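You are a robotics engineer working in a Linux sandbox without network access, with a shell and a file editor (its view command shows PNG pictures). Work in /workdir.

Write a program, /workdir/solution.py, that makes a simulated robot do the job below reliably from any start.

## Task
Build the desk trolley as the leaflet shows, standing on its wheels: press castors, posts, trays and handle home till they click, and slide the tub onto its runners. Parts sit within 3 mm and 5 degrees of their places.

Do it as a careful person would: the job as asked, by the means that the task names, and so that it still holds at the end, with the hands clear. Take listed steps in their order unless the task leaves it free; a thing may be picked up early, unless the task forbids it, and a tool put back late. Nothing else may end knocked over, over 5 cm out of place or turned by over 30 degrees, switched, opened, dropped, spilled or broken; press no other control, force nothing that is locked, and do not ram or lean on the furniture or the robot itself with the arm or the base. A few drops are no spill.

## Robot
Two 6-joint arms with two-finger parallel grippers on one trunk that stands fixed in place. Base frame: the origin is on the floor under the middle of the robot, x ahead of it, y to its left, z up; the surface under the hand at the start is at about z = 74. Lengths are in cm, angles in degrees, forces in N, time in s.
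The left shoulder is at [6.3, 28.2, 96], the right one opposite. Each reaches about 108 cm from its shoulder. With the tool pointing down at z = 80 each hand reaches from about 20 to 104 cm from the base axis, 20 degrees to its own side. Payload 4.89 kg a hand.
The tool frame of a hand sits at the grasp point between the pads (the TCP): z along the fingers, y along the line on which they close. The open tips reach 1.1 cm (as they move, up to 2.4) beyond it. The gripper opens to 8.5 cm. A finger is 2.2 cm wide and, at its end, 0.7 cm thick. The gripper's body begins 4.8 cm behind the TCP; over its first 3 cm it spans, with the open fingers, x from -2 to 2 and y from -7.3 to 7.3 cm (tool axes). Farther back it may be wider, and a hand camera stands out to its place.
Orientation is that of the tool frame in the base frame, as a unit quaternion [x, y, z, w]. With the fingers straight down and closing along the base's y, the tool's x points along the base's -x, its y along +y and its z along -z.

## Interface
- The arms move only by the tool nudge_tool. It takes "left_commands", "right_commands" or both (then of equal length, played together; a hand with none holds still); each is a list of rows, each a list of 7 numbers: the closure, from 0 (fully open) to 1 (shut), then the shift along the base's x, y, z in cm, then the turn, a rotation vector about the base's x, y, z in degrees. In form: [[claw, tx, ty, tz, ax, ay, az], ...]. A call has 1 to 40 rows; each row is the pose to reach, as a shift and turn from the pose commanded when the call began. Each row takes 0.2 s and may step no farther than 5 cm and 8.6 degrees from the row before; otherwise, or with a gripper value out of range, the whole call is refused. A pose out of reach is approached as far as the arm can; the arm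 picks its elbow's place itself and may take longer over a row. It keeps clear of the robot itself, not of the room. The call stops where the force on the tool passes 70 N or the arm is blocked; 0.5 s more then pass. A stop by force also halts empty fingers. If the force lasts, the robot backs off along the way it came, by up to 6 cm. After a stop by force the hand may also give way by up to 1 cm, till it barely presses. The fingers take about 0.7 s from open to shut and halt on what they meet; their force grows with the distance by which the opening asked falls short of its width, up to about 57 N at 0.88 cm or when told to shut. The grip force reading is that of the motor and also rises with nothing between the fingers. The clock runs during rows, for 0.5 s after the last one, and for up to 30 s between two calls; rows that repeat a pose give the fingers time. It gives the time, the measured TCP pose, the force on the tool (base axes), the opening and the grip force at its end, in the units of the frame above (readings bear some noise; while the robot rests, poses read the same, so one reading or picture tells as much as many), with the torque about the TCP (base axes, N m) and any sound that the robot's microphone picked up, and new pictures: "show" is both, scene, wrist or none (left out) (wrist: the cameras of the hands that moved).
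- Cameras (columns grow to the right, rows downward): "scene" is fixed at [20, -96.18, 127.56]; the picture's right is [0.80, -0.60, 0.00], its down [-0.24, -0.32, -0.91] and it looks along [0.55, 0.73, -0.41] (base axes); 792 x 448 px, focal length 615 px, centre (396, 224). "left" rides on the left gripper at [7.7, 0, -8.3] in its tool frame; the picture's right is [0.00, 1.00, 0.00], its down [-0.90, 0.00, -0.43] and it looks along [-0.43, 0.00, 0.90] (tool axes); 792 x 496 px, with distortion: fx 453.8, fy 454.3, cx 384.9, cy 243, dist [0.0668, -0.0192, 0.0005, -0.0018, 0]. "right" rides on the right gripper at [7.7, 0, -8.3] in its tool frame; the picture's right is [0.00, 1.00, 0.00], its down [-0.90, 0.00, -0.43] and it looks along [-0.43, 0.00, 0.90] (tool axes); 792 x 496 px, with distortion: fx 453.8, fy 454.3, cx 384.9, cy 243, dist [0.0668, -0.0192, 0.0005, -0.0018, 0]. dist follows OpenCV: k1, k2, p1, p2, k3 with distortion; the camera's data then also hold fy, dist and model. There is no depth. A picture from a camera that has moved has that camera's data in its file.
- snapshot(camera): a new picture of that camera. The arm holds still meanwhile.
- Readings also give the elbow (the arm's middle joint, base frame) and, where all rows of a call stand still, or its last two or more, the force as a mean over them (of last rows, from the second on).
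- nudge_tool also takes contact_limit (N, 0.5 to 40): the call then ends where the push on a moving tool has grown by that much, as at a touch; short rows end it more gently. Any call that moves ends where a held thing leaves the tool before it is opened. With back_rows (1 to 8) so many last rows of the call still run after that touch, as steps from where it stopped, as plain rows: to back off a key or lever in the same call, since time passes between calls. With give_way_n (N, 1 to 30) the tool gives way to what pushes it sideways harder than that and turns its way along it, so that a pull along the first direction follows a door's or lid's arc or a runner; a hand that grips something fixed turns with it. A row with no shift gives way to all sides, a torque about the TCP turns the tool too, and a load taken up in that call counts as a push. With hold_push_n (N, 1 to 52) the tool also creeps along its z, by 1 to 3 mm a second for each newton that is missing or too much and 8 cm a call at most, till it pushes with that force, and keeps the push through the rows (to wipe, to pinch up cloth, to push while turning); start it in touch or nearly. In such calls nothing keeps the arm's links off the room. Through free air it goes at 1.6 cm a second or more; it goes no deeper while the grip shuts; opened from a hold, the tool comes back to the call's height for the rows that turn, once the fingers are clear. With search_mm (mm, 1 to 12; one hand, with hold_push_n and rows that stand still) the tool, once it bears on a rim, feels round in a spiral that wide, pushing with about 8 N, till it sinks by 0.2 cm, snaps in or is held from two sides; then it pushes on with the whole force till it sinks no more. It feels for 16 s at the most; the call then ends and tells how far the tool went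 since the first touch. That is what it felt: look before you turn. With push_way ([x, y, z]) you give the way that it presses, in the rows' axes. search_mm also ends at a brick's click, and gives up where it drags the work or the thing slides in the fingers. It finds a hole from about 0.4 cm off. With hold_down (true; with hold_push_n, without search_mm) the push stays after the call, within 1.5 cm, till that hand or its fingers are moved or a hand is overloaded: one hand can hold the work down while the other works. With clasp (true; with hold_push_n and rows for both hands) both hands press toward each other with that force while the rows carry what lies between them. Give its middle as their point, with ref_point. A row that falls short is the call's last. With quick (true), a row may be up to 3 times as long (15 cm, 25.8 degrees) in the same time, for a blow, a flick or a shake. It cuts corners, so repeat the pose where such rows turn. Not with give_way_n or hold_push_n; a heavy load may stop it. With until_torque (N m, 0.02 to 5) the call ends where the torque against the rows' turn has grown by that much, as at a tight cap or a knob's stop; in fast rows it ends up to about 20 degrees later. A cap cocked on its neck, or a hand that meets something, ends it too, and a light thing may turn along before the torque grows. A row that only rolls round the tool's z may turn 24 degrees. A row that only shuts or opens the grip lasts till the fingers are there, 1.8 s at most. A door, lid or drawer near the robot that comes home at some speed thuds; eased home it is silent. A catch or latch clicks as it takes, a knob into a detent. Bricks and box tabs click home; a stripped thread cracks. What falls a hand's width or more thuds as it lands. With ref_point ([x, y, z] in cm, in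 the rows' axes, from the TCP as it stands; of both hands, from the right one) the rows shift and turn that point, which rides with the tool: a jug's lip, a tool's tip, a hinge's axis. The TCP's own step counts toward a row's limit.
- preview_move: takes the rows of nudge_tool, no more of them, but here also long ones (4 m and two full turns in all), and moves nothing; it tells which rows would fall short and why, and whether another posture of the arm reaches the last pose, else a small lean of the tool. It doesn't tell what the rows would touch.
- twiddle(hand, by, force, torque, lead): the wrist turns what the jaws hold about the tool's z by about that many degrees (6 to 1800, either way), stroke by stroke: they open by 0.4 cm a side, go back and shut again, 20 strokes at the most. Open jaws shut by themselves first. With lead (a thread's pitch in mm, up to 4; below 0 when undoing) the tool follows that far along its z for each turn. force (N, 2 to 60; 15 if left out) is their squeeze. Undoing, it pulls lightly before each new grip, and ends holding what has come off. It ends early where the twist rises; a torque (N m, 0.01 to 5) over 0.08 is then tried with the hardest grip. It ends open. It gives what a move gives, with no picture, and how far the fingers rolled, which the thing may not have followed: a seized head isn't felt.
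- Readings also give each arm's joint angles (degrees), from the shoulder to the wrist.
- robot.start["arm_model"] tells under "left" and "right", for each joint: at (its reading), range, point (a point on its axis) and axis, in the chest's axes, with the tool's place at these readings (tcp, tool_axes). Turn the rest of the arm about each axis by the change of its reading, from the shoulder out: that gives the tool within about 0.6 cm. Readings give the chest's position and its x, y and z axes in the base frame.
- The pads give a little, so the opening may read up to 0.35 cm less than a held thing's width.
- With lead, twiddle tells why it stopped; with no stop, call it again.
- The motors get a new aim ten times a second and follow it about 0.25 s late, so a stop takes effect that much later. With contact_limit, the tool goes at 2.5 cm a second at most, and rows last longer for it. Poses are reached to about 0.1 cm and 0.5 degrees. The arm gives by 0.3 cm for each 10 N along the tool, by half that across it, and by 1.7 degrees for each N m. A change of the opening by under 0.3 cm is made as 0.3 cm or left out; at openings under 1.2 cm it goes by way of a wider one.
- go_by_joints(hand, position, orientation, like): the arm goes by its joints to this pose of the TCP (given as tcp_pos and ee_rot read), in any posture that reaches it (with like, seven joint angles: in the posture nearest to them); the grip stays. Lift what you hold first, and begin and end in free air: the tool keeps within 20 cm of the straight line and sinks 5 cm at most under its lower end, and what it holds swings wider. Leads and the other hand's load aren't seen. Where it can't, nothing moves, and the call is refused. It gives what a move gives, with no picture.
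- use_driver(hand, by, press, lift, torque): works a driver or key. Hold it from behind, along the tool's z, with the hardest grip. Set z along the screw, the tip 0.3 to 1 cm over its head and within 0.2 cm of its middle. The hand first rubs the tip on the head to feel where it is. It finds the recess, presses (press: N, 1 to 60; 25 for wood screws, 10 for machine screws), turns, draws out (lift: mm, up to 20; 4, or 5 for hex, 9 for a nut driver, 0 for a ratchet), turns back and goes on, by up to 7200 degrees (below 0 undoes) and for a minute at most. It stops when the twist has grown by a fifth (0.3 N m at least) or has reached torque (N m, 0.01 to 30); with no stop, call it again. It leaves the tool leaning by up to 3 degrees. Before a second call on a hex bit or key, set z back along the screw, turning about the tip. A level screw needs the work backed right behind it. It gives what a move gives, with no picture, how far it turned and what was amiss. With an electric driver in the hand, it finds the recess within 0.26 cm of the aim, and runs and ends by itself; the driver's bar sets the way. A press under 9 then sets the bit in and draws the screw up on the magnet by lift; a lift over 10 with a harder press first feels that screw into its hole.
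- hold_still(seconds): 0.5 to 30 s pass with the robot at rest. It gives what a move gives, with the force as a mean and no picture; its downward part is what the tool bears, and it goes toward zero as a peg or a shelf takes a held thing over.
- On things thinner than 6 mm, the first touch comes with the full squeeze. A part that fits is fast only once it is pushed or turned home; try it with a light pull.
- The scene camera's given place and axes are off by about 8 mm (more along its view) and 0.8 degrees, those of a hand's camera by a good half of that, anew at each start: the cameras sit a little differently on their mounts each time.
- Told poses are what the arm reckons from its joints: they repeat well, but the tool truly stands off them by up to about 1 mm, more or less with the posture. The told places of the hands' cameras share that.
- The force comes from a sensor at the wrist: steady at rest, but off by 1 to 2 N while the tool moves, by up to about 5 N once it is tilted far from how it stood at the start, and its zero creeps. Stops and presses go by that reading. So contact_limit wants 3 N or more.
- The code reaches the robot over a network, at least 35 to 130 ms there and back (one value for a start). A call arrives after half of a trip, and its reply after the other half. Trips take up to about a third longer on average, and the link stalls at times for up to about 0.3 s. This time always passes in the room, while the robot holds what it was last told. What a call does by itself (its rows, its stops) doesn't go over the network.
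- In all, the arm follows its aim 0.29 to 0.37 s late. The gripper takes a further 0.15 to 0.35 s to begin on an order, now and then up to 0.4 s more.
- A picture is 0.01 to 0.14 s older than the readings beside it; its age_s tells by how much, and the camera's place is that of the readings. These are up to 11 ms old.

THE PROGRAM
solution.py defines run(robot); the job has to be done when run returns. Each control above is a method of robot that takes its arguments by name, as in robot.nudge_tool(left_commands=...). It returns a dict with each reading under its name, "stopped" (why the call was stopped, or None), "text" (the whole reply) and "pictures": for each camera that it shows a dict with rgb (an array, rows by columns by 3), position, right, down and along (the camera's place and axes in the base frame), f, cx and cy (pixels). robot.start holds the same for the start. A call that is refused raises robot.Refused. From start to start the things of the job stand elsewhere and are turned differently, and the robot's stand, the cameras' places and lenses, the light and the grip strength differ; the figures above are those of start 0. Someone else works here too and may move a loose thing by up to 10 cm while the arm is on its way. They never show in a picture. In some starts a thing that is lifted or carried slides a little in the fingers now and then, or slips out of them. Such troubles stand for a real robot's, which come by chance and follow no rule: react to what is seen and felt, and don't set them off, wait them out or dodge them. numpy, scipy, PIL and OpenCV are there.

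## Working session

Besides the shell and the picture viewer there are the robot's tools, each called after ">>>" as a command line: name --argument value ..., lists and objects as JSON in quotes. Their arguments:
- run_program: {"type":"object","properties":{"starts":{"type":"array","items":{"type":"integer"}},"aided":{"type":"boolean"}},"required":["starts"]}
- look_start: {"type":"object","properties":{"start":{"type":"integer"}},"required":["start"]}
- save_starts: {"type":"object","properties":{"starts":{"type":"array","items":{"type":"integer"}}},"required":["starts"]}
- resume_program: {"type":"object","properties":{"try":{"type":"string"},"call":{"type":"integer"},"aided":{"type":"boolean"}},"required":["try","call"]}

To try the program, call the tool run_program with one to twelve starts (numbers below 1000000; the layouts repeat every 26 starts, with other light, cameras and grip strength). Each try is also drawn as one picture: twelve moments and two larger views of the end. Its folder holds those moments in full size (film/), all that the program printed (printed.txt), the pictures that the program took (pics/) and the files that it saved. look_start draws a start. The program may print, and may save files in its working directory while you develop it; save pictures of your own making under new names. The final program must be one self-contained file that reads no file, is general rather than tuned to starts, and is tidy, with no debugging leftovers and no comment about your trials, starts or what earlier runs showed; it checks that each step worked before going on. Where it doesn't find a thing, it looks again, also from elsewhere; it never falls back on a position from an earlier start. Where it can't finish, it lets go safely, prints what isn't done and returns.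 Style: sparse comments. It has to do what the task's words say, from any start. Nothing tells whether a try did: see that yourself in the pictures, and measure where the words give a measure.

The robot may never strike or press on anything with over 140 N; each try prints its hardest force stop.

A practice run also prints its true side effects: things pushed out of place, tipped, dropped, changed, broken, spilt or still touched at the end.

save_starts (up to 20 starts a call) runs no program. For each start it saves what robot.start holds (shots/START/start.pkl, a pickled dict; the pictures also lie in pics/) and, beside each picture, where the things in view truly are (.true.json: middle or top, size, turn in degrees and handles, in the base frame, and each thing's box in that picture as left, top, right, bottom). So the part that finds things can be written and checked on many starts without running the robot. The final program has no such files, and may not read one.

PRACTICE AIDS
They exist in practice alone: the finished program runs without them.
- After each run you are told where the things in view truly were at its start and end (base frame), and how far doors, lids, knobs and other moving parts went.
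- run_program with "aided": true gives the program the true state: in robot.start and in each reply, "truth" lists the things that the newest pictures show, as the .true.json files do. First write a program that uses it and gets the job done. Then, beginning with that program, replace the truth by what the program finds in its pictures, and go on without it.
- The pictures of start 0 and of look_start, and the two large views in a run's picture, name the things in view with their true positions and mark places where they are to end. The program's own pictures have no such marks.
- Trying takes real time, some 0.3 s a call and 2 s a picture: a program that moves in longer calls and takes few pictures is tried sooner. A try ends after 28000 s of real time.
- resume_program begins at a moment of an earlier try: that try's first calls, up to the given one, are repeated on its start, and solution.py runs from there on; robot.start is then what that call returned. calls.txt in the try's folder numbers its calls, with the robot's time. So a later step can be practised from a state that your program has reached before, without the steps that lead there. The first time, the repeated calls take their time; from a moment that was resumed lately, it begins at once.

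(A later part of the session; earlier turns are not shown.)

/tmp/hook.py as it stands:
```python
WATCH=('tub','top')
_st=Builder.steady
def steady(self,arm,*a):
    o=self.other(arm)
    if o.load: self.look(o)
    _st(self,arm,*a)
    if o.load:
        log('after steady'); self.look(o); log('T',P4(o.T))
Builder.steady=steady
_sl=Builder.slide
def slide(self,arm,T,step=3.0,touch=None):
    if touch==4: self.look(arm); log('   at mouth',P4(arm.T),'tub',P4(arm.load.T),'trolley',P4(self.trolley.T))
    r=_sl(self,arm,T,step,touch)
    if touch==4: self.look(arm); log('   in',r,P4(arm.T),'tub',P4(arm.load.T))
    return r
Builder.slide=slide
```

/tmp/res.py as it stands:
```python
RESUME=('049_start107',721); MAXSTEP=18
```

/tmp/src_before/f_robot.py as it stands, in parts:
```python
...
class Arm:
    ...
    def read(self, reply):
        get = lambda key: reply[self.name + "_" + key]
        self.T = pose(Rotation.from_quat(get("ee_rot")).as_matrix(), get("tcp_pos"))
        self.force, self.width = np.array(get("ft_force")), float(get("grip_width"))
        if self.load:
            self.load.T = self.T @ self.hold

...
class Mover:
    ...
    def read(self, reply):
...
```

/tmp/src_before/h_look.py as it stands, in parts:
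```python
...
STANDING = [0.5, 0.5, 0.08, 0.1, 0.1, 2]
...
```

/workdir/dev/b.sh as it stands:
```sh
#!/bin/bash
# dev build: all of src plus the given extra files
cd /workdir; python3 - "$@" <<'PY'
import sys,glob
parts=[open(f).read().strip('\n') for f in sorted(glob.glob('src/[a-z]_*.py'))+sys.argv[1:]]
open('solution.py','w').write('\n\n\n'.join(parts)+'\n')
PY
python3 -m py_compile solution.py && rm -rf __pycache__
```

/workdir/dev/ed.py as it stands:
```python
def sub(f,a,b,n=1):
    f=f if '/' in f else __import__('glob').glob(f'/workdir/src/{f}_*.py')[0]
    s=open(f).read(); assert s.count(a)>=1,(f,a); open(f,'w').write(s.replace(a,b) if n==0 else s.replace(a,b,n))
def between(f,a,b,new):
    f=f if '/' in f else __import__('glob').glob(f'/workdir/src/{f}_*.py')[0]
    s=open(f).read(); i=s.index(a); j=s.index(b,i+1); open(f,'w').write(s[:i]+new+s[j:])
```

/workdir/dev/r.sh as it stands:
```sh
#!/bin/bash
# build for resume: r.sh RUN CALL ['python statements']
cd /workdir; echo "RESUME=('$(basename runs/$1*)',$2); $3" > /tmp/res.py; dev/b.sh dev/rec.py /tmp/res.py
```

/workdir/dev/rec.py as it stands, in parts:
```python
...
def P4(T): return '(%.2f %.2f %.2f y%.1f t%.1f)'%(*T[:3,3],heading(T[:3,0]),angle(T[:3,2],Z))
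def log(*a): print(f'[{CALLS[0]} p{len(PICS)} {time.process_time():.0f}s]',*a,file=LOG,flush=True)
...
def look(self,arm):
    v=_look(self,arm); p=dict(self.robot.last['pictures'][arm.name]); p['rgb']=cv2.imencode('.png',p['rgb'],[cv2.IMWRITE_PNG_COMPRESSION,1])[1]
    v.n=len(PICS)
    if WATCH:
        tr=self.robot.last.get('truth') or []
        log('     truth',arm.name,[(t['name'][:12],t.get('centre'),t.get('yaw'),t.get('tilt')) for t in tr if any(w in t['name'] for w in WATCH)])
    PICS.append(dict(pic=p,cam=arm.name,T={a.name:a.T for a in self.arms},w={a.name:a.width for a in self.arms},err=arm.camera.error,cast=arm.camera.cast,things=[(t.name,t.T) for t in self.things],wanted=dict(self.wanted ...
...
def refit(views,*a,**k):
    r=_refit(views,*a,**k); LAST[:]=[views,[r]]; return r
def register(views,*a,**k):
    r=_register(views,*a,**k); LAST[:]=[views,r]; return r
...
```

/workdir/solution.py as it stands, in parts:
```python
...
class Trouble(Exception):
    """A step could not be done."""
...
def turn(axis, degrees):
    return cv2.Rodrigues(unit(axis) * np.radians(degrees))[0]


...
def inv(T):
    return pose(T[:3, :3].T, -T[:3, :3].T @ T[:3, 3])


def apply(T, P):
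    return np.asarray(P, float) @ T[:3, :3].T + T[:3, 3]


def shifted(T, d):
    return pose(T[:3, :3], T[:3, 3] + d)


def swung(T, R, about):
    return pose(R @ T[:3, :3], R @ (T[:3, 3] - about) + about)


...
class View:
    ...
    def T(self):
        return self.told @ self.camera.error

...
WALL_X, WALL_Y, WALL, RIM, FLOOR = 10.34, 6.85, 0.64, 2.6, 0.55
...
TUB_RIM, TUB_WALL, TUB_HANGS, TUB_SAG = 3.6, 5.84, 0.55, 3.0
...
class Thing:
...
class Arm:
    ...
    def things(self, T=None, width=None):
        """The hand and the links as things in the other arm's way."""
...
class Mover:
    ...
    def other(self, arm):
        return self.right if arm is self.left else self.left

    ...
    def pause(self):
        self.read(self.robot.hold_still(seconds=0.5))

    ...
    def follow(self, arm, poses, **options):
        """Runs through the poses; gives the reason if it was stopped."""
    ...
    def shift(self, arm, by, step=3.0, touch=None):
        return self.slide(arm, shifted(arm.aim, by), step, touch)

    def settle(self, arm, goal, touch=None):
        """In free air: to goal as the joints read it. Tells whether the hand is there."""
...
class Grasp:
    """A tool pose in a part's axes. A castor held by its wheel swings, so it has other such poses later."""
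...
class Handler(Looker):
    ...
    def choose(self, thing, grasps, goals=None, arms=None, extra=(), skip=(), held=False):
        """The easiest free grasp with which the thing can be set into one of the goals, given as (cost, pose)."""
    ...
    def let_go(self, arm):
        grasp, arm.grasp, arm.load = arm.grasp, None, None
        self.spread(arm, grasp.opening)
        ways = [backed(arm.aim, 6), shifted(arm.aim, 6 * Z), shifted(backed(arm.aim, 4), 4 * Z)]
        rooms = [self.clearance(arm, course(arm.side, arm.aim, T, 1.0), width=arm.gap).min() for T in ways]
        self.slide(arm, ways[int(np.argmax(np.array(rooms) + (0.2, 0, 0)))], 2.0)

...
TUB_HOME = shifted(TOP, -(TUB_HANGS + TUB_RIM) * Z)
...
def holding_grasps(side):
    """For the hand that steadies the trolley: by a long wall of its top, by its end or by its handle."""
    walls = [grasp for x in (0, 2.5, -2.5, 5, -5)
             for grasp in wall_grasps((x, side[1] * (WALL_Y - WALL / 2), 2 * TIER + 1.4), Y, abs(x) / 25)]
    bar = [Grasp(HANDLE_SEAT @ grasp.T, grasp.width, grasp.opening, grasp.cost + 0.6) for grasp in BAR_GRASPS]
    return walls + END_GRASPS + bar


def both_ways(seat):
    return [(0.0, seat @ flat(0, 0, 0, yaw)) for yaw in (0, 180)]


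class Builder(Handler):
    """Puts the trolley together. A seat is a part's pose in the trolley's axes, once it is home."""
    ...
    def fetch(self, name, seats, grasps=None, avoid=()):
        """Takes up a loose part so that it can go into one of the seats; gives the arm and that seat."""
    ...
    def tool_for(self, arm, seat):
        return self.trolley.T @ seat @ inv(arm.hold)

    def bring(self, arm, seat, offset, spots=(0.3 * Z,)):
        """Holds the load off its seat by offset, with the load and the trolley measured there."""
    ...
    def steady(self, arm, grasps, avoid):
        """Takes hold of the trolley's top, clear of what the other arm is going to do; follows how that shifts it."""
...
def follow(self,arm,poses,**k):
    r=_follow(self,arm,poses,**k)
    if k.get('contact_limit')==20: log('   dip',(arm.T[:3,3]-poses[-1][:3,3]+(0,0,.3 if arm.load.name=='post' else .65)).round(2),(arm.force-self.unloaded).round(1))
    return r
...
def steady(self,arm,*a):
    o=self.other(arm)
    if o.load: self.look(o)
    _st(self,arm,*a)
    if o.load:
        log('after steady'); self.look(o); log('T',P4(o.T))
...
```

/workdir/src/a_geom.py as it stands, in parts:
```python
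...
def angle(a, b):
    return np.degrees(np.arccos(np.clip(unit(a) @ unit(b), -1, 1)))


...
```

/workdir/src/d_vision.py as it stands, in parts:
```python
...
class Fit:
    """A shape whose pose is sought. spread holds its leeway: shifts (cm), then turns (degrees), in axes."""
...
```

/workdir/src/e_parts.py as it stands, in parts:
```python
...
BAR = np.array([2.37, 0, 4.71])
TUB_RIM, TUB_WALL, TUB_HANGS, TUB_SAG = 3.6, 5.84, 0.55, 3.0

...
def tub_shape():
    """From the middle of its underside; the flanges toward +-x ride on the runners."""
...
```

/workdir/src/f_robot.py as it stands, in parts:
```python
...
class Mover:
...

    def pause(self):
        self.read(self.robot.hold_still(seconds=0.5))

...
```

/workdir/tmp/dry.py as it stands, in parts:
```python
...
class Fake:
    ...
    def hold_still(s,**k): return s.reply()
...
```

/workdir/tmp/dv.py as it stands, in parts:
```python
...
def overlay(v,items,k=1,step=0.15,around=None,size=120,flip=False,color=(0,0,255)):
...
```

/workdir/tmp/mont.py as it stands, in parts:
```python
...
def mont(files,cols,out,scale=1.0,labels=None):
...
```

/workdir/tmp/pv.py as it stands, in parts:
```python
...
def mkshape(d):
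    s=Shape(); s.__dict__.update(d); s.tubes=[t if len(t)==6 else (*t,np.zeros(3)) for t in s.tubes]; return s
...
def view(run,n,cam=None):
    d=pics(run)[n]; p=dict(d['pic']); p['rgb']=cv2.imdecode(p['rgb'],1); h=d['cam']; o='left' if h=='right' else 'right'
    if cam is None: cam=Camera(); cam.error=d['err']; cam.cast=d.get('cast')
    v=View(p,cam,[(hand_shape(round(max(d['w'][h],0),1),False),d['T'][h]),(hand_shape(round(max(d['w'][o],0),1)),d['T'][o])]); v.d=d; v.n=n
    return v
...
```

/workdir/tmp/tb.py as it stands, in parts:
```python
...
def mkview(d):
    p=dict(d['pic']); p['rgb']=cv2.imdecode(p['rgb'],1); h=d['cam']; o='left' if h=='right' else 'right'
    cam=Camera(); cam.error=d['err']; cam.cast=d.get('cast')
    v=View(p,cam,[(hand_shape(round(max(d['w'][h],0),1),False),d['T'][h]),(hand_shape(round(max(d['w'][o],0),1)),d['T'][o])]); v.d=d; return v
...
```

>>> resume_program --try "049_start107" --call 721 --aided true

```text
start 107: the program ran to its end; ended at 1319 s after 0 calls; force stops 0; side effects: none; picture: runs/051_start107/film.png
truly, at the start (base frame, cm): desk trolley base middle [81.5, -6.5, 75.3], turned -90.0 degrees; small hanging tub middle [69.8, -50.0, 75.8], turned 84.0 degrees; small castor middle [63.5, -6.1, 74.7], turned 136.0 degrees; small castor middle [78.0, -25.3, 74.8], turned 178.0 degrees; small castor middle [69.2, -17.7, 74.7], turned -13.0 degrees; small castor middle [94.4, -25.0, 74.7], turned -105.0 degrees; short post middle [66.6, 38.8, 79.5], turned -96.0 degrees; short post middle [66.1, 33.8, 79.5], turned -96.0 degrees; short post middle [65.5, 28.9, 79.5], turned -96.0 degrees; short post middle [64.9, 23.9, 79.5], turned -96.0 degrees; desk trolley shelf middle [91.0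, 33.7, 75.3], turned -139.0 degrees; desk trolley top middle [92.1, -41.1, 75.8], turned -17.0 degrees; small push handle middle [95.2, 1.0, 75.7], turned 163.0 degrees; short post middle [72.0, 38.2, 79.5], turned -96.0 degrees; short post middle [71.4, 33.2, 79.5], turned -96.0 degrees; short post middle [70.9, 28.3, 79.5], turned -96.0 degrees
truly, at the end (base frame, cm): desk trolley base middle [78.7, -6.3, 80.4], turned -90.0 degrees; small hanging tub middle [69.8, -50.0, 75.8], turned 84.0 degrees; short post middle [84.4, 2.9, 95.5], turned -51.0 degrees; short post middle [73.0, 2.9, 85.4], turned 69.0 degrees; short post middle [73.0, 2.9, 95.5], turned 128.0 degrees; short post middle [84.4, -15.5, 85.4], turned 23.0 degrees; desk trolley shelf middle [78.7, -6.3, 90.5], turned -90.0 degrees; desk trolley top middle [78.7, -6.3, 100.1], turned -90.0 degrees; small push handle middle [78.8, -16.7, 104.4], turned -90.0 degrees; short post middle [73.0, -15.5, 95.5], turned -96.0 degrees; short post middle [84.4, 2.9, 85.4], turned -22.0 degrees; short post middle [73.0, -15.5, 85.4], turned -52.0 degrees; short post middle [84.5, -15.5, 95.5], turned -96.0 degrees; small castor hood middle [72.6, 2.3, 76.2], turned to -102.2 degrees (shut 0.0, open 360.0); small castor wheel middle [72.6, 2.1, 75.5], turned to 46.6 degrees (shut 0.0, open 360.0); handle block middle [72.0, 10.5, 74.9], turned -90.0 degrees
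truly, parts that move: small castor hood turns from 0 (shut) to 360 (open) degrees: -102.2 at the start, -102.2 to -102.2 on the way, -102.2 at the end; small castor wheel turns from 0 (shut) to 360 (open) degrees: 46.6 at the start, 46.6 to 46.6 on the way, 46.6 at the end
          ~^^^^^^^^^^^^^
  File "solution.py", line 2016, in fetch
    self.inspect(thing)
    ~~~~~~~~~~~~^^^^^^^
  File "solution.py", line 2525, in g
    if after: log('  ',name,'->',*after(self,r,*a))
                                  ~~~~~^^^^^^^^^^^
  File "solution.py", line 2531, in <lambda>
    traced('inspect',lambda s,r,t:[show(t),*keep()],False)
                                            ~~~~^^
  File "solution.py", line 2507, in keep
    for v in LAST[0]: PICS[v.n]['fits']+=[(f.shape.__dict__,f.T,f.score) for f in LAST[1]]
             ~~~~^^^
IndexError: list index out of range
```

```bash
cd /workdir; sed -i 's/^LAST=\[\]/LAST=[[],[]]/' dev/rec.py; dev/r.sh 049_start107 721 "MAXSTEP=18"; cat /tmp/hook.py >> solution.py; python3 -m py_compile solution.py
```

```text
(no output)
```

>>> resume_program --try "049_start107" --call 721 --aided true

```text
start 107: the program ran to its end; ended at 1498 s after 104 calls; force stops 0; side effects: none; picture: runs/052_start107/film.png
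truly, at the start (base frame, cm): desk trolley base middle [81.5, -6.5, 75.3], turned -90.0 degrees; small hanging tub middle [69.8, -50.0, 75.8], turned 84.0 degrees; small castor middle [63.5, -6.1, 74.7], turned 136.0 degrees; small castor middle [78.0, -25.3, 74.8], turned 178.0 degrees; small castor middle [69.2, -17.7, 74.7], turned -13.0 degrees; small castor middle [94.4, -25.0, 74.7], turned -105.0 degrees; short post middle [66.6, 38.8, 79.5], turned -96.0 degrees; short post middle [66.1, 33.8, 79.5], turned -96.0 degrees; short post middle [65.5, 28.9, 79.5], turned -96.0 degrees; short post middle [64.9, 23.9, 79.5], turned -96.0 degrees; desk trolley shelf middle [91.0, 33.7, 75.3], turned -139.0 degrees; desk trolley top middle [92.1, -41.1, 75.8], turned -17.0 degrees; small push handle middle [95.2, 1.0, 75.7], turned 163.0 degrees; short post middle [72.0, 38.2, 79.5], turned -96.0 degrees; short post middle [71.4, 33.2, 79.5], turned -96.0 degrees; short post middle [70.9, 28.3, 79.5], turned -96.0 degrees
truly, at the end (base frame, cm): desk trolley base middle [79.1, -6.2, 80.4], turned -88.0 degrees; small hanging tub middle [79.1, -6.2, 97.0], turned 92.0 degrees; small castor middle [73.7, -15.6, 78.2], turned -140.0 degrees; small castor middle [73.2, 2.8, 78.2], turned 136.0 degrees; small castor middle [85.1, -15.2, 78.2], turned -43.0 degrees; short post middle [73.2, 2.8, 85.4], turned 71.0 degrees; short post middle [73.2, 2.8, 95.5], turned 130.0 degrees; short post middle [85.1, -15.2, 85.4], turned 24.0 degrees; desk trolley shelf middle [79.1, -6.2, 90.5], turned -88.0 degrees; desk trolley top middle [79.1, -6.2, 100.1], turned -88.0 degrees; small push handle middle [79.5, -16.6, 104.4], turned -88.0 degrees; short post middle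 [73.7, -15.6, 95.5], turned -94.0 degrees; short post middle [84.6, 3.1, 85.4], turned -20.0 degrees; short post middle [73.7, -15.6, 85.4], turned -51.0 degrees; short post middle [85.1, -15.2, 95.5], turned -95.0 degrees; post block middle [68.5, 31.0, 74.9], turned -96.0 degrees
truly, parts that move: small castor hood turns from 0 (shut) to 360 (open) degrees: -102.2 at the start, -102.8 to -6.8 on the way, -91.9 at the end; small castor wheel turns from 0 (shut) to 360 (open) degrees: 46.6 at the start, 19.9 to 49.3 on the way, 48.3 at the end; small castor hood turns from 0 (shut) to 360 (open) degrees: -6.8 at the start, -8.3 to -6.8 on the way, -8.3 at the end; small castor hood turns from 0 (shut) to 360 (open) degrees: -102.2 at the start, -102.7 to -102.2 on the way, -102.7 at the end; small castor hood turns from 0 (shut) to 360 (open) degrees: -91.6 at the start, -92.4 to -91.5 on the way, -91.5 at the end; small castor hood turns from 0 (shut) to 360 (open) degrees: 18.8 at the start, 18.6 to 18.8 on the way, 18.6 at the end; small castor hood turns from 0 (shut) to 360 (open) degrees: 16.9 at the start, 16.9 to 16.9 on the way, 16.9 at the end; small castor hood turns from 0 (shut) to 360 (open) degrees: -93.8 at the start, -93.8 to -92.5 on the way, -92.5 at the end
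The trolley is built.
```

```bash
cd /workdir; cut -c1-230 runs/052*/log.txt
```

```text
[721 p0 2s] == step 17 wall 0
[721 p0 2s] hang_tub
[721 p0 3s]    inspect -> tub(69.76 -49.93 73.99 y83.6 t0.0) pics [] scores []
[725 p0 4s]      truth right [('small hangin', [69.8, -50.0, 75.8], 84.0, 0), ('desk trolley', [78.7, -6.3, 100.1], -90.0, 0)]
[729 p1 4s]    approach -> right tub(69.82 -49.88 74.05 y83.5 t0.4) G(w0.6 o3.0 c0.32) tool (63.87 -49.63 78.83 y-96.4 t169.7) pics [0] scores [0.82]
[731 p1 4s]    close -> 0.67
[738 p1 5s]      truth right [('small hangin', [62.9, -6.6, 97.2], 90.0, 0), ('desk trolley', [78.7, -6.3, 100.1], -90.0, 0)]
[740 p2 5s]      truth left [('small hangin', [62.9, -6.6, 97.2], 90.0, 0), ('desk trolley', [78.7, -6.3, 100.1], -90.0, 0)]
[744 p3 5s]      truth left [('small hangin', [62.8, -6.6, 97.1], 90.0, 1), ('desk trolley', [78.7, -6.3, 100.1], -90.0, 0)]
[744 p4 8s]    measure -> tub(62.87 -6.42 95.42 y90.2 t0.2) base(78.72 -6.23 79.14 y-89.7 t0.1) hold [ 0.43 -5.64  5.13]  pics [1, 2, 3] scores [0.68, 0.71]
[748 p4 8s]      truth right [('small hangin', [64.1, -6.5, 97.2], 90.0, 1), ('desk trolley', [78.7, -6.3, 100.1], -90.0, 0)]
[748 p5 8s] steady left  
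[752 p5 8s]      truth left [('small hangin', [64.1, -6.5, 97.1], 90.0, 1), ('desk trolley', [78.7, -6.3, 100.1], -90.0, 0)]
[756 p6 9s]    approach -> left base(78.72 -6.28 79.10 y-89.8 t0.1) G(w0.6 o3.0 c0.16) tool (78.30 3.77 102.85 y-180.0 t169.7) pics [5] scores [0.76]
[757 p6 9s]      truth left [('small hangin', [64.1, -6.5, 97.1], 90.0, 1), ('desk trolley', [78.7, -6.3, 100.1], -90.0, 0)]
[759 p7 9s]    close -> 0.65
[760 p7 9s]      truth left [('small hangin', [64.0, -6.5, 97.1], 90.0, 1), ('desk trolley', [78.7, -6.3, 100.1], -90.0, 0)]
[760 p8 9s]    steady -> base(78.73 -6.18 79.14 y-89.6 t0.1) pics [7] scores [0.63]
[760 p8 9s] after steady
[761 p8 9s]      truth right [('small hangin', [64.0, -6.5, 97.1], 90.0, 1), ('desk trolley', [78.7, -6.3, 100.1], -90.0, 0)]
[761 p9 9s] T (58.15 -6.82 100.25 y-89.2 t169.4)
[765 p9 9s]      truth right [('small hangin', [65.2, -6.5, 97.2], 90.0, 1), ('desk trolley', [78.7, -6.3, 100.1], -90.0, 0)]
[765 p10 9s]    at mouth (59.36 -6.79 100.33 y-89.3 t169.4) tub (65.29 -6.30 95.53 y90.1 t0.1) trolley (78.73 -6.18 79.14 y-89.6 t0.1)
[766 p10 9s]    STOP row 9 (right hand): touch; the  [60.78, -6.82, 100.33] [-0.5, 0.0, -1.0]
[767 p10 9s]      truth right [('small hangin', [66.7, -6.5, 97.2], 90.0, 1), ('desk trolley', [79.1, -6.2, 100.1], -88.0, 0)]
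[767 p11 9s]    in False (60.78 -6.82 100.33 y-89.3 t169.4) tub (66.71 -6.33 95.53 y90.1 t0.1)
[773 p11 9s]      truth right [('small hangin', [62.8, -6.4, 97.1], 91.0, 1), ('desk trolley', [79.1, -6.2, 100.1], -88.0, 0)]
[776 p12 10s]      truth left [('small hangin', [62.8, -6.4, 97.1], 91.0, 1), ('desk trolley', [79.1, -6.2, 100.1], -88.0, 0)]
[778 p13 10s]      truth left [('small hangin', [62.8, -6.4, 97.1], 91.0, 1), ('desk trolley', [79.1, -6.2, 100.1], -88.0, 0)]
[778 p14 13s]    measure -> tub(62.79 -6.28 95.38 y90.6 t1.3) base(79.11 -6.16 79.15 y-88.5 t0.1) hold [ 0.49 -5.54  5.22]  pics [11, 12, 13] scores [0.65, 0.71]
[782 p14 13s]      truth right [('small hangin', [64.5, -6.4, 97.3], 92.0, 0), ('desk trolley', [79.1, -6.2, 100.1], -88.0, 0)]
[782 p15 13s] steady left  
[786 p15 13s]      truth left [('small hangin', [64.4, -6.4, 97.3], 92.0, 0), ('desk trolley', [79.1, -6.2, 100.1], -88.0, 0)]
[790 p16 13s]    approach -> left base(79.05 -6.23 79.09 y-88.4 t0.0) G(w0.6 o3.0 c0.16) tool (78.41 3.86 102.82 y-178.5 t170.1) pics [15] scores [0.72]
[791 p16 13s]      truth left [('small hangin', [64.4, -6.4, 97.3], 92.0, 0), ('desk trolley', [79.1, -6.2, 100.1], -88.0, 0)]
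[793 p17 14s]    close -> 0.65
[794 p17 14s]      truth left [('small hangin', [64.4, -6.4, 97.3], 92.0, 0), ('desk trolley', [79.1, -6.2, 100.1], -88.0, 0)]
[794 p18 14s]    steady -> base(79.16 -6.12 79.15 y-88.3 t0.1) pics [17] scores [0.64]
[794 p18 14s] after steady
[795 p18 14s]      truth right [('small hangin', [64.4, -6.4, 97.3], 92.0, 0), ('desk trolley', [79.1, -6.2, 100.1], -88.0, 0)]
[795 p19 14s] T (58.51 -6.89 100.31 y-87.2 t169.0)
[799 p19 14s]      truth right [('small hangin', [65.7, -6.6, 97.3], 92.0, 0), ('desk trolley', [79.1, -6.2, 100.1], -88.0, 0)]
[799 p20 14s]    at mouth (59.79 -7.10 100.29 y-87.1 t169.1) tub (65.70 -6.46 95.51 y92.0 t0.2) trolley (79.16 -6.12 79.15 y-88.3 t0.1)
[801 p20 14s]      truth right [('small hangin', [68.0, -6.5, 97.2], 92.0, 0), ('desk trolley', [79.2, -6.2, 100.1], -88.0, 0)]
[801 p21 14s]    in True (62.06 -7.07 100.27 y-87.1 t169.1) tub (67.97 -6.43 95.49 y92.0 t0.2)
[805 p21 14s] == step 18 wall 138
[805 p21 14s] push_tub
[807 p21 14s]      truth right [('small hangin', [74.0, -6.3, 97.0], 92.0, 0), ('desk trolley', [79.2, -6.2, 100.1], -88.0, 0)]
[809 p22 14s]      truth right [('small hangin', [74.0, -6.3, 97.0], 92.0, 0), ('desk trolley', [79.2, -6.2, 100.1], -88.0, 0)]
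[809 p23 17s]    locate_tub -> (-0.04 -5.13 0.12 y0.6 t1.1) base(79.07 -6.18 79.16 y-88.4 t0.2) pics [21, 22] scores [0.76, 0.64]
[819 p23 17s]      truth right [('small hangin', [79.1, -6.2, 97.0], 92.0, 0), ('desk trolley', [79.2, -6.2, 100.1], -88.0, 0)]
[821 p24 17s]      truth right [('small hangin', [79.1, -6.2, 97.0], 92.0, 0), ('desk trolley', [79.2, -6.2, 100.1], -88.0, 0)]
[821 p25 19s]    locate_tub -> (0.02 -0.01 0.09 y0.2 t1.0) base(79.13 -6.15 79.18 y-88.3 t0.1) pics [23, 24] scores [0.79, 0.7]
[825 p25 19s] end
```

```bash
cd /workdir; PYTHONPATH=dev python3 - <<'E'
from ed import *
between('j',"    def hang_tub(self):","    def locate_tub",'''    def enter(self, arm, seat, out):
        """Slides the tub's flange into the runners, one corner ahead for more play; tells whether they bear it."""
        goal, axes = self.tool_for(arm, seat), self.trolley.T[:3, :3]
        square = shifted(goal, 7.2 * axes @ out)
        skew = swung(square, turn(Z, -5 * out[1]), apply(self.trolley.T, 6.6 * X + 6.2 * out))
        stops = [shifted(T, axes @ (x * X - depth * out)) for T, x, depth in
                 ((skew, -0.25, -1.1), (skew, -0.25, 0.55), (skew, 0.2, 0.55), (square, 0.2, 0.6), (square, 0, 1.2))]
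        self.settle(arm, stops[0], 5)
        if not (all(self.slide(arm, T, 0.25, 4) for T in stops[1:]) and self.slide(arm, goal, 0.8, 8)):
            return False
        self.pause()
        self.unloaded = arm.force
        for _ in range(5):
            self.shift(arm, -0.2 * Z)
            if (arm.force - self.unloaded)[2] > 1.2:
                return self.slide(arm, shifted(goal, -0.3 * Z))
        self.slide(arm, goal)
        return False

    def hang_tub(self):
        """Slides the tub onto its runners as far as the fingers can hold it."""
        out = Y * -np.sign(self.trolley.T[0, 1])
        away = lambda by: by * self.trolley.T[:3, :3] @ out
        plan = self.choose(self.trolley, holding_grasps(-out), arms=[self.left])
        avoid = [Thing(thing.name, thing.shape, shifted(thing.T, away(by) - 3 * Y)) for by in (0, -10)
                 for thing in (self.left.things(self.trolley.T @ plan.grasp.T, 3.0) if plan else ())]
        arm, seat = self.fetch("tub", both_ways(shifted(TUB_HOME, 5.2 * out + 0.25 * Z)), avoid=avoid)
        tub, holder = arm.load, self.other(arm)
        grip = arm.T[:3, 3] + 1.2 * arm.T[:3, 2]
        arm.hold = inv(arm.T) @ swung(tub.T, turn(np.cross(Z, tub.middle - grip), TUB_SAG), grip)
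        mouth = [x * self.trolley.T[:3, 0] + away(2) + z * Z for x in (-9, 9) for z in (-5, 5)]
        for _ in range(4):
            self.bring(arm, seat, away(9.0), mouth)
            self.steady(holder, holding_grasps(-out), arm.things(self.tool_for(arm, seat), 3.0) + arm.things())
            if self.enter(arm, seat, out):
                break
            self.shift(arm, away(9.5 - (arm.T - self.tool_for(arm, seat))[:3, 3] @ away(1)), 1.0)
            self.let_go(holder)
        else:
            raise Trouble("the tub doesn't go onto its runners")
        arm.grasp = Grasp(arm.grasp.T, WALL, 1.8)
        self.let_go(arm)
        self.tub, self.tub_off = tub, 5.2 * out[1]
        tub.name, self.wanted["tub"] = "hanging tub", 0

''')
E
cat > /tmp/hook.py <<'E'
WATCH=('tub','top')
_sl=Builder.slide
def slide(self,arm,T,step=3.0,touch=None):
    r=_sl(self,arm,T,step,touch)
    if arm.load and np.linalg.norm(arm.load.middle-self.trolley.middle)<19: log('   slide',r,P4(inv(self.trolley.T@TUB_HOME)@arm.load.T),arm.force)
    if touch==8: self.look(arm)
    return r
Builder.slide=slide
E
dev/r.sh 049_start107 721 "MAXSTEP=18"; cat /tmp/hook.py >> solution.py; python3 -m py_compile solution.py
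```

```text
(no output)
```

>>> resume_program --try "049_start107" --call 721 --aided true

```text
start 107: the program ran to its end; ended at 1500 s after 101 calls; force stops 0; side effects: none; picture: runs/053_start107/film.png
truly, at the start (base frame, cm): desk trolley base middle [81.5, -6.5, 75.3], turned -90.0 degrees; small hanging tub middle [69.8, -50.0, 75.8], turned 84.0 degrees; small castor middle [63.5, -6.1, 74.7], turned 136.0 degrees; small castor middle [78.0, -25.3, 74.8], turned 178.0 degrees; small castor middle [69.2, -17.7, 74.7], turned -13.0 degrees; small castor middle [94.4, -25.0, 74.7], turned -105.0 degrees; short post middle [66.6, 38.8, 79.5], turned -96.0 degrees; short post middle [66.1, 33.8, 79.5], turned -96.0 degrees; short post middle [65.5, 28.9, 79.5], turned -96.0 degrees; short post middle [64.9, 23.9, 79.5], turned -96.0 degrees; desk trolley shelf middle [91.0, 33.7, 75.3], turned -139.0 degrees; desk trolley top middle [92.1, -41.1, 75.8], turned -17.0 degrees; small push handle middle [95.2, 1.0, 75.7], turned 163.0 degrees; short post middle [72.0, 38.2, 79.5], turned -96.0 degrees; short post middle [71.4, 33.2, 79.5], turned -96.0 degrees; short post middle [70.9, 28.3, 79.5], turned -96.0 degrees
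truly, at the end (base frame, cm): desk trolley base middle [79.1, -6.4, 80.4], turned -89.0 degrees; small hanging tub middle [79.1, -6.4, 97.0], turned 91.0 degrees; small castor middle [73.6, -15.7, 78.2], turned -140.0 degrees; small castor middle [73.2, 2.7, 78.2], turned 136.0 degrees; small castor middle [85.0, -15.4, 78.2], turned -43.0 degrees; short post middle [73.2, 2.7, 85.4], turned 70.0 degrees; short post middle [73.1, 2.7, 95.5], turned 130.0 degrees; short post middle [85.0, -15.4, 85.4], turned 24.0 degrees; desk trolley shelf middle [79.1, -6.4, 90.5], turned -88.0 degrees; desk trolley top middle [79.1, -6.4, 100.1], turned -88.0 degrees; small push handle middle [79.4, -16.8, 104.4], turned -88.0 degrees; short post middle [73.6, -15.7, 95.5], turned -95.0 degrees; short post middle [84.6, 3.0, 85.4], turned -20.0 degrees; short post middle [73.6, -15.7, 85.4], turned -51.0 degrees; short post middle [85.0, -15.4, 95.5], turned -95.0 degrees; post block middle [68.5, 31.0, 74.9], turned -96.0 degrees
truly, parts that move: small castor hood turns from 0 (shut) to 360 (open) degrees: -102.2 at the start, -102.2 to -6.8 on the way, -88.6 at the end; small castor wheel turns from 0 (shut) to 360 (open) degrees: 46.6 at the start, 19.9 to 46.6 on the way, 43.9 at the end; small castor hood turns from 0 (shut) to 360 (open) degrees: -6.8 at the start, -6.8 to -4.8 on the way, -4.8 at the end; small castor hood turns from 0 (shut) to 360 (open) degrees: -102.2 at the start, -102.2 to -101.2 on the way, -101.2 at the end; small castor hood turns from 0 (shut) to 360 (open) degrees: -4.6 at the start, -4.6 to -4.4 on the way, -4.4 at the end; small castor hood turns from 0 (shut) to 360 (open) degrees: -89.7 at the start, -89.7 to -88.2 on the way, -88.5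 at the end; small castor hood turns from 0 (shut) to 360 (open) degrees: 20.8 at the start, 20.8 to 22.8 on the way, 22.3 at the end; small castor hood turns from 0 (shut) to 360 (open) degrees: 19.3 at the start, 19.3 to 19.3 on the way, 19.3 at the end
The trolley is built.
```

```bash
cd /workdir; cut -c1-200 runs/053*/log.txt | grep -v 'truth left'
```

```text
[721 p0 1s] == step 17 wall 0
[721 p0 1s] hang_tub
[721 p0 2s]    inspect -> tub(69.76 -49.93 73.99 y83.6 t0.0) pics [] scores []
[725 p0 3s]      truth right [('small hangin', [69.8, -50.0, 75.8], 84.0, 0), ('desk trolley', [78.7, -6.3, 100.1], -90.0, 0)]
[729 p1 3s]    approach -> right tub(69.81 -49.84 74.06 y83.5 t0.4) G(w0.6 o3.0 c0.32) tool (63.84 -49.55 78.95 y-96.5 t169.7) pics [0] scores [0.86]
[731 p1 3s]    close -> 0.67
[736 p1 3s]    slide True (-0.09 -15.38 0.28 y180.0 t0.3) [-0.5 -0.5  0.1]
[738 p1 3s]      truth right [('small hangin', [63.4, -6.5, 97.4], 90.0, 1), ('desk trolley', [78.7, -6.3, 100.1], -90.0, 0)]
[742 p4 7s]    measure -> tub(63.48 -6.32 95.54 y90.3 t1.2) base(78.73 -6.39 79.11 y-89.9 t0.2) hold [ 0.48 -5.69  5.24]  pics [1, 2, 3] scores [0.67, 0.7]
[743 p4 7s]    slide True (0.07 -14.19 0.18 y-179.8 t0.3) [-0.6  0.  -0.9]
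[744 p4 7s]    slide True (0.01 -14.21 0.28 y-179.7 t0.3) [-0.4 -0.1 -1.2]
[745 p4 7s]    slide True (-0.03 -14.17 0.23 y179.8 t0.2) [-0.6  0.  -1.4]
[745 p4 7s] steady left  
[753 p5 7s]    approach -> left base(78.70 -6.28 79.07 y-89.9 t0.1) G(w0.6 o3.0 c0.16) tool (78.35 3.71 102.77 y-179.6 t170.0) pics [4] scores [0.77]
[756 p6 8s]    close -> 0.65
[757 p7 8s]    steady -> base(78.74 -6.41 79.11 y-89.7 t0.2) pics [6] scores [0.65]
[758 p7 8s]    slide True (0.35 -14.07 0.26 y-174.9 t0.3) [-0.6  0.4 -1. ]
[759 p7 8s]    slide True (0.36 -14.07 0.26 y-175.1 t0.3) [-0.4  0.4 -1.2]
[760 p7 8s]    slide True (0.23 -14.03 0.26 y-175.0 t0.2) [-0.5  0.2 -1. ]
[761 p7 8s]    STOP row 8 (right hand): touch; the  [60.26, -7.69, 100.37] [-0.4, 0.0, -1.2]
[761 p7 8s]    slide False (0.31 -12.66 0.17 y-175.4 t0.1) [-0.4  0.  -1.2]
[762 p7 8s]    slide True (0.31 -14.78 0.28 y-175.4 t0.1) [ 0.1  0.2 -1.2]
[765 p7 8s]    slide True (-0.04 -15.39 0.31 y-179.9 t0.1) [ 0.1 -0.6 -1.3]
[767 p7 8s]      truth right [('small hangin', [63.3, -6.7, 97.2], 90.0, 2), ('desk trolley', [79.1, -6.3, 100.1], -88.0, 0)]
[772 p10 11s]    measure -> tub(63.26 -6.54 95.47 y90.1 t1.7) base(79.11 -6.22 79.21 y-88.5 t0.1) hold [ 0.57 -5.54  5.28]  pics [7, 8, 9] scores [0.69, 0.69]
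[773 p10 11s]    slide True (-0.24 -14.24 0.28 y-179.9 t0.2) [-1.1 -0.1 -0.9]
[774 p10 11s]    slide True (-0.18 -14.22 0.27 y-179.9 t0.3) [-0.5  0.3 -1. ]
[775 p10 11s]    slide True (-0.17 -14.18 0.33 y179.7 t0.2) [-0.4  0.3 -0.8]
[775 p10 11s] steady left  
[783 p11 12s]    approach -> left base(79.07 -6.26 79.09 y-88.3 t0.1) G(w0.6 o3.0 c0.16) tool (78.36 3.67 102.76 y-178.4 t170.1) pics [10] scores [0.76]
[786 p12 12s]    close -> 0.65
[787 p13 12s]    steady -> base(79.12 -6.28 79.21 y-88.3 t0.1) pics [12] scores [0.62]
[788 p13 12s]    slide True (0.28 -14.06 0.20 y-175.1 t0.2) [-0.2  0.7 -0.5]
[789 p13 12s]    slide True (0.39 -14.09 0.28 y-175.1 t0.2) [-0.5  0.8 -1.1]
[790 p13 12s]    slide True (0.22 -14.06 0.19 y-174.5 t0.3) [-0.2  0.3 -0.7]
[791 p13 12s]    slide True (0.23 -12.33 0.21 y-174.5 t0.3) [-0.3  0.  -0.7]
[792 p13 12s]    slide True (0.66 -12.36 0.26 y-174.5 t0.3) [-0.1  1.6 -0.9]
[793 p13 12s]    slide True (0.17 -11.82 0.18 y-179.6 t0.4) [-0.7  0.6 -0.9]
[794 p13 12s]    slide True (-0.07 -11.21 0.15 y-179.7 t0.2) [-0.8  0.3 -1. ]
[795 p13 12s]    slide True (-0.07 -5.17 0.19 y-179.7 t0.2) [-0.7  0.3 -1.2]
[796 p13 12s]      truth right [('small hangin', [74.0, -6.5, 97.2], 92.0, 0), ('desk trolley', [79.1, -6.4, 100.1], -88.0, 0)]
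[798 p14 12s]    slide True (-0.06 -5.19 0.05 y-179.7 t0.1) [-0.6  0.1  0.2]
[799 p14 12s]    slide True (-0.05 -5.19 -0.00 y-179.7 t0.1) [-0.7  0.8  0.8]
[801 p14 12s] == step 18 wall 134
[801 p14 12s] push_tub
[803 p14 13s]      truth right [('small hangin', [74.0, -6.5, 97.0], 92.0, 0), ('desk trolley', [79.1, -6.4, 100.1], -89.0, 0)]
[805 p15 13s]      truth right [('small hangin', [74.0, -6.5, 97.0], 92.0, 0), ('desk trolley', [79.1, -6.4, 100.1], -88.0, 0)]
[805 p16 15s]    locate_tub -> (-0.01 -5.06 0.14 y0.8 t1.1) base(78.99 -6.34 79.14 y-88.7 t0.2) pics [14, 15] scores [0.75, 0.65]
[812 p16 15s]      truth right [('small hangin', [79.1, -6.4, 97.0], 91.0, 0), ('desk trolley', [79.1, -6.4, 100.1], -88.0, 0)]
[816 p17 15s]      truth right [('small hangin', [79.1, -6.4, 97.0], 91.0, 0), ('desk trolley', [79.1, -6.4, 100.1], -88.0, 0)]
[818 p18 16s]      truth right [('small hangin', [79.1, -6.4, 97.0], 91.0, 0), ('desk trolley', [79.1, -6.3, 100.1], -88.0, 0)]
[818 p19 18s]    locate_tub -> (0.09 0.05 0.09 y-0.7 t0.9) base(79.07 -6.32 79.17 y-88.7 t0.1) pics [17, 18] scores [0.83, 0.7]
[822 p19 18s] end
```

```bash
cd /workdir; cat > /tmp/hook.py <<'E'
WATCH=('tub',)
def bring(self,arm,seat,*a):
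    for k in range(10):
        if k==7: self.follow(arm,[shifted(arm.aim,2*Z*(j%2)) for j in range(9)])
        self.look(arm); r=self.robot.hold_still(seconds=12); log(r['t'],r['right_grip_width'],r['right_torque'])
    raise Done
Builder.bring=bring
E
dev/r.sh 049_start107 721 "MAXSTEP=18"; cat /tmp/hook.py >> solution.py; python3 -m py_compile solution.py
```

```text
(no output)
```

>>> resume_program --try "049_start107" --call 721 --aided true

```text
start 107: the program ran to its end; ended at 1470 s after 32 calls; force stops 0; side effects: dt tub is still touched; picture: runs/054_start107/film.png
truly, at the start (base frame, cm): desk trolley base middle [81.5, -6.5, 75.3], turned -90.0 degrees; small hanging tub middle [69.8, -50.0, 75.8], turned 84.0 degrees; small castor middle [63.5, -6.1, 74.7], turned 136.0 degrees; small castor middle [78.0, -25.3, 74.8], turned 178.0 degrees; small castor middle [69.2, -17.7, 74.7], turned -13.0 degrees; small castor middle [94.4, -25.0, 74.7], turned -105.0 degrees; short post middle [66.6, 38.8, 79.5], turned -96.0 degrees; short post middle [66.1, 33.8, 79.5], turned -96.0 degrees; short post middle [65.5, 28.9, 79.5], turned -96.0 degrees; short post middle [64.9, 23.9, 79.5], turned -96.0 degrees; desk trolley shelf middle [91.0, 33.7, 75.3], turned -139.0 degrees; desk trolley top middle [92.1, -41.1, 75.8], turned -17.0 degrees; small push handle middle [95.2, 1.0, 75.7], turned 163.0 degrees; short post middle [72.0, 38.2, 79.5], turned -96.0 degrees; short post middle [71.4, 33.2, 79.5], turned -96.0 degrees; short post middle [70.9, 28.3, 79.5], turned -96.0 degrees
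truly, at the end (base frame, cm): desk trolley base middle [78.7, -6.3, 80.4], turned -90.0 degrees; small hanging tub middle [69.6, -49.9, 79.3], turned 84.0 degrees; short post middle [73.0, 2.9, 95.5], turned 128.0 degrees; desk trolley shelf middle [78.7, -6.3, 90.5], turned -90.0 degrees; desk trolley top middle [78.7, -6.3, 100.1], turned -90.0 degrees; small push handle middle [78.8, -16.7, 104.4], turned -90.0 degrees; short post middle [84.4, 2.9, 85.4], turned -22.0 degrees; short post middle [73.0, -15.5, 85.4], turned -52.0 degrees; castor block middle [69.5, -27.0, 74.8], turned -90.0 degrees; small castor hood middle [72.6, 2.3, 76.2], turned to -102.2 degrees (shut 0.0, open 360.0); small castor wheel middle [72.6, 2.1, 75.5], turned to 46.6 degrees (shut 0.0, open 360.0); handle block middle [72.0, 10.5, 74.9], turned -90.0 degrees; small castor wheel middle [72.4, -16.1, 75.5], turned to 19.9 degrees (shut 0.0, open 360.0); small castor hood middle [72.5, -16.0, 76.2], turned to -6.8 degrees (shut 0.0, open 360.0); post block middle [68.5, 31.0, 74.9], turned -96.0 degrees
truly, parts that move: small castor hood turns from 0 (shut) to 360 (open) degrees: -102.2 at the start, -102.2 to -102.2 on the way, -102.2 at the end; small castor wheel turns from 0 (shut) to 360 (open) degrees: 46.6 at the start, 46.6 to 46.6 on the way, 46.6 at the end; small castor hood turns from 0 (shut) to 360 (open) degrees: -102.2 at the start, -102.2 to -102.2 on the way, -102.2 at the end; small castor wheel turns from 0 (shut) to 360 (open) degrees: 46.6 at the start, 46.6 to 46.6 on the way, 46.6 at the end; small castor wheel turns from 0 (shut) to 360 (open) degrees: 19.9 at the start, 19.9 to 19.9 on the way, 19.9 at the end; small castor hood turns from 0 (shut) to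 360 (open) degrees: -6.8 at the start, -6.8 to -6.8 on the way, -6.8 at the end
```

```bash
cd /workdir; cut -c1-200 runs/054*/log.txt | tail -22; cd tmp; python3 - <<'E'
from pv import *
T=None
for n in range(1,11):
    v=view('054',n); A=v.d['T']['right']
    T=[T for k,T in v.d['things'] if k=='tub'][0] if n==1 else A@H
    f=refit([v],Fit(tub_shape(),T,[.02,.02,.02,3,1 if n==1 else .05,.05],axes=A[:3,:3],pivot=(0,5.9*np.sign((inv(T)@A)[1,3]),3.5)))
    H=inv(A)@f.T; print(n,round(f.score,2),round(angle(H[:3,1],Y),2),H[:3,3])
E
```

```text
[731 p1 4s]    close -> 0.67
[733 p1 4s]      truth right [('small hangin', [69.6, -50.0, 79.6], 84.0, 2)]
[734 p2 4s] 1353.1 0.67 [-0.07, 0.01, -0.01]
[735 p2 4s]      truth right [('small hangin', [69.6, -50.0, 79.5], 84.0, 3)]
[736 p3 4s] 1365.8 0.67 [0.01, -0.05, -0.02]
[737 p3 5s]      truth right [('small hangin', [69.6, -50.0, 79.4], 84.0, 3)]
[738 p4 5s] 1378.5 0.67 [-0.01, -0.02, -0.01]
[739 p4 5s]      truth right [('small hangin', [69.6, -50.0, 79.4], 84.0, 4)]
[740 p5 5s] 1391.3 0.67 [-0.04, -0.07, -0.03]
[741 p5 5s]      truth right [('small hangin', [69.6, -49.9, 79.3], 84.0, 4)]
[742 p6 5s] 1404.0 0.67 [-0.05, -0.02, -0.02]
[743 p6 5s]      truth right [('small hangin', [69.6, -49.9, 79.3], 84.0, 4)]
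[744 p7 5s] 1416.8 0.67 [-0.03, -0.05, -0.02]
[745 p7 5s]      truth right [('small hangin', [69.6, -49.9, 79.3], 84.0, 4)]
[746 p8 5s] 1429.5 0.67 [-0.05, -0.03, -0.02]
[748 p8 5s]      truth right [('small hangin', [69.6, -49.9, 79.4], 84.0, 4)]
[749 p9 5s] 1444.8 0.67 [-0.02, 0.01, 0.01]
[750 p9 5s]      truth right [('small hangin', [69.6, -49.9, 79.4], 84.0, 4)]
[751 p10 5s] 1457.5 0.67 [-0.04, 0.0, 0.01]
[752 p10 5s]      truth right [('small hangin', [69.6, -49.9, 79.4], 84.0, 4)]
[753 p11 5s] 1470.2 0.67 [-0.07, 0.04, 0.01]
[753 p11 5s] end
1 0.78 2.35 [ 0.428 -5.703  5.158]
2 0.77 3.04 [ 0.44  -5.661  5.222]
3 0.77 3.95 [ 0.463 -5.592  5.284]
4 0.81 4.09 [ 0.476 -5.587  5.302]
5 0.82 4.34 [ 0.479 -5.573  5.326]
6 0.82 4.38 [ 0.473 -5.565  5.318]
7 0.83 4.39 [ 0.48  -5.57   5.324]
8 0.84 4.35 [ 0.474 -5.562  5.343]
9 0.84 4.32 [ 0.472 -5.552  5.352]
10 0.84 4.18 [ 0.471 -5.539  5.354]
```

```bash
cd /workdir; PYTHONPATH=dev python3 - <<'E'
from ed import *
sub('e',"3.6, 5.84, 0.55, 3.0","3.6, 5.84, 0.55, 4.3")
sub('f','''    def pause(self):
        self.read(self.robot.hold_still(seconds=0.5))''','''    def pause(self, seconds=0.5):
        self.read(self.robot.hold_still(seconds=seconds))''')
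sub('j','''TUB_SAG), grip)
''','''TUB_SAG), grip)
        for _ in range(2):  # held by its thin rim, the tub sags slowly till it comes to rest
            self.pause(24)
''')
sub('j','''            self.shift(arm, -0.2 * Z)
            if (arm.force - self.unloaded)[2] > 1.2:''','''            self.shift(arm, -0.2 * Z)
            self.pause()
            if (arm.force - self.unloaded)[2] > 1.2:''')
E
cd tmp; cat > tb8.py <<'E'
from tb import *
C=pickle.load(open('tubcases.pkl','rb'))
for c in C[int(sys.argv[1])::2]:
    row=[]
    for ds in c['ls']:
        (_,To,_),(_,Go,_)=ds[0]['fits'][-2:]; old=(inv(Go)@To)[1,3]
        tr=[Tt for n,Tt in ds[0]['things'] if n=='base'][0]; T=[Tt for n,Tt in ds[0]['things'] if 'tub' in n][0]
        vs=[mkview(d) for d in ds]
        f,g=register(vs,[Fit(tub_shape(),T,[0.15,0.5,0.05,0.5,0.5,1],axes=T[:3,:3]),Fit(mkshape(c['shape']),tr,STANDING)],pinned=0)
        row.append('prior %.2f old %.2f new %.2f (%.2f)'%((inv(tr)@T)[1,3],old,(inv(g.T)@f.T)[1,3],f.score))
    print(c['run'][4:],' | '.join(row))
E
(OMP_NUM_THREADS=1 python3 tb8.py 0 > /tmp/o0 &  OMP_NUM_THREADS=1 python3 tb8.py 1 > /tmp/o1; wait); cat /tmp/o0 /tmp/o1
```

```text
start21 prior -5.20 old -5.03 new -4.99 (0.74) | prior -0.05 old 0.01 new 0.24 (0.75)
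start5 prior -5.20 old -5.15 new -5.19 (0.72) | prior -0.10 old -0.01 new -0.07 (0.81)
start105 prior -5.20 old -5.15 new -5.17 (0.77) | prior -0.02 old 0.45 new 0.08 (0.75) | prior 0.45 old 0.46 new 0.14 (0.87) | prior 0.46 old 0.46 new 0.14 (0.89) | prior 0.46 old 0.48 new 0.15 (0.86) | prior 0.48 old 0.46 new 0.14 (0.88) | prior 0.46 old 0.51 new 0.14 (0.87)
start108 prior -5.20 old -5.18 new -5.22 (0.78) | prior -0.12 old 0.19 new -0.02 (0.95)
start111 prior -5.20 old -5.13 new -5.16 (0.71) | prior -0.04 old 0.22 new 0.07 (0.83)
start114 prior -5.20 old -5.06 new -5.10 (0.77) | prior -0.05 old 0.13 new 0.03 (0.80)
start119 prior -5.20 old -5.25 new -5.20 (0.33) | prior -5.20 old -4.76 new -5.13 (0.29) | prior -5.20 old -5.09 new -5.02 (0.29) | prior -5.20 old -5.11 new -5.11 (0.28) | prior -5.20 old -5.05 new -5.12 (0.30) | prior -5.20 old -5.10 new -5.12 (0.30)
start25 prior -5.20 old -5.24 new -5.27 (0.78) | prior -0.06 old 0.01 new -0.05 (0.75)
start8 prior -5.20 old -5.04 new -5.12 (0.76) | prior -0.02 old -0.01 new 0.26 (0.74)
start107 prior -5.20 old -5.08 new -5.13 (0.73) | prior -0.10 old 0.07 new -0.04 (0.78)
start110 prior -5.20 old -5.08 new -5.05 (0.77) | prior 0.00 old 0.13 new 0.07 (0.71)
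start113 prior -5.20 old -5.07 new -5.11 (0.80) | prior -0.00 old 0.34 new 0.15 (0.85) | prior 0.34 old 0.31 new 0.14 (0.92) | prior 0.31 old 0.09 new 0.10 (0.82)
start118 prior 5.20 old 5.23 new 5.17 (0.65) | prior 0.01 old -0.09 new -0.06 (0.69)
start123 prior -5.20 old -4.98 new -5.14 (0.73) | prior -0.07 old -0.06 new -0.09 (0.68)
```

```bash
cd /workdir/tmp; cat > tb9.py <<'E'
from tb import *
C=pickle.load(open('tubcases.pkl','rb')); ims=[]
for c in C:
    if c['run'][9:] in sys.argv[1:]:
        ds=c['ls'][1]
        tr=[Tt for n,Tt in ds[0]['things'] if n=='base'][0]; T=[Tt for n,Tt in ds[0]['things'] if 'tub' in n][0]
        vs=[mkview(d) for d in ds]
        f,g=register(vs,[Fit(tub_shape(),T,[0.15,0.5,0.05,0.5,0.5,1],axes=T[:3,:3]),Fit(mkshape(c['shape']),tr,STANDING)],pinned=0)
        print(P4(inv(g.T@TUB_HOME)@f.T),[P4(inv(v.d['err'])@v.camera.error) for v in vs])
        for v in vs:
            a=overlay(v,[(f.shape,f.T)],2.2,0.2,apply(f.T,2*Z),400,flip=True); b=overlay(v,[(g.shape,g.T)],2.2,0.3,apply(f.T,2*Z),400,flip=True,color=(255,0,0))
            m=(b==(255,0,0)).all(2); a[m]=b[m]; ims.append(a[130:-130])
mont(ims,2,'a.png',1)
E
python3 tb9.py 21 8
```

```text
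(-0.17 0.24 0.01 y1.1 t0.3) ['(-0.02 0.01 -0.04 y0.0 t0.2)', '(0.01 -0.04 -0.03 y-0.0 t0.1)']
(-0.08 0.26 0.01 y0.4 t0.3) ['(-0.06 0.03 0.01 y0.1 t0.1)', '(0.00 -0.01 -0.09 y-0.1 t0.0)']
```

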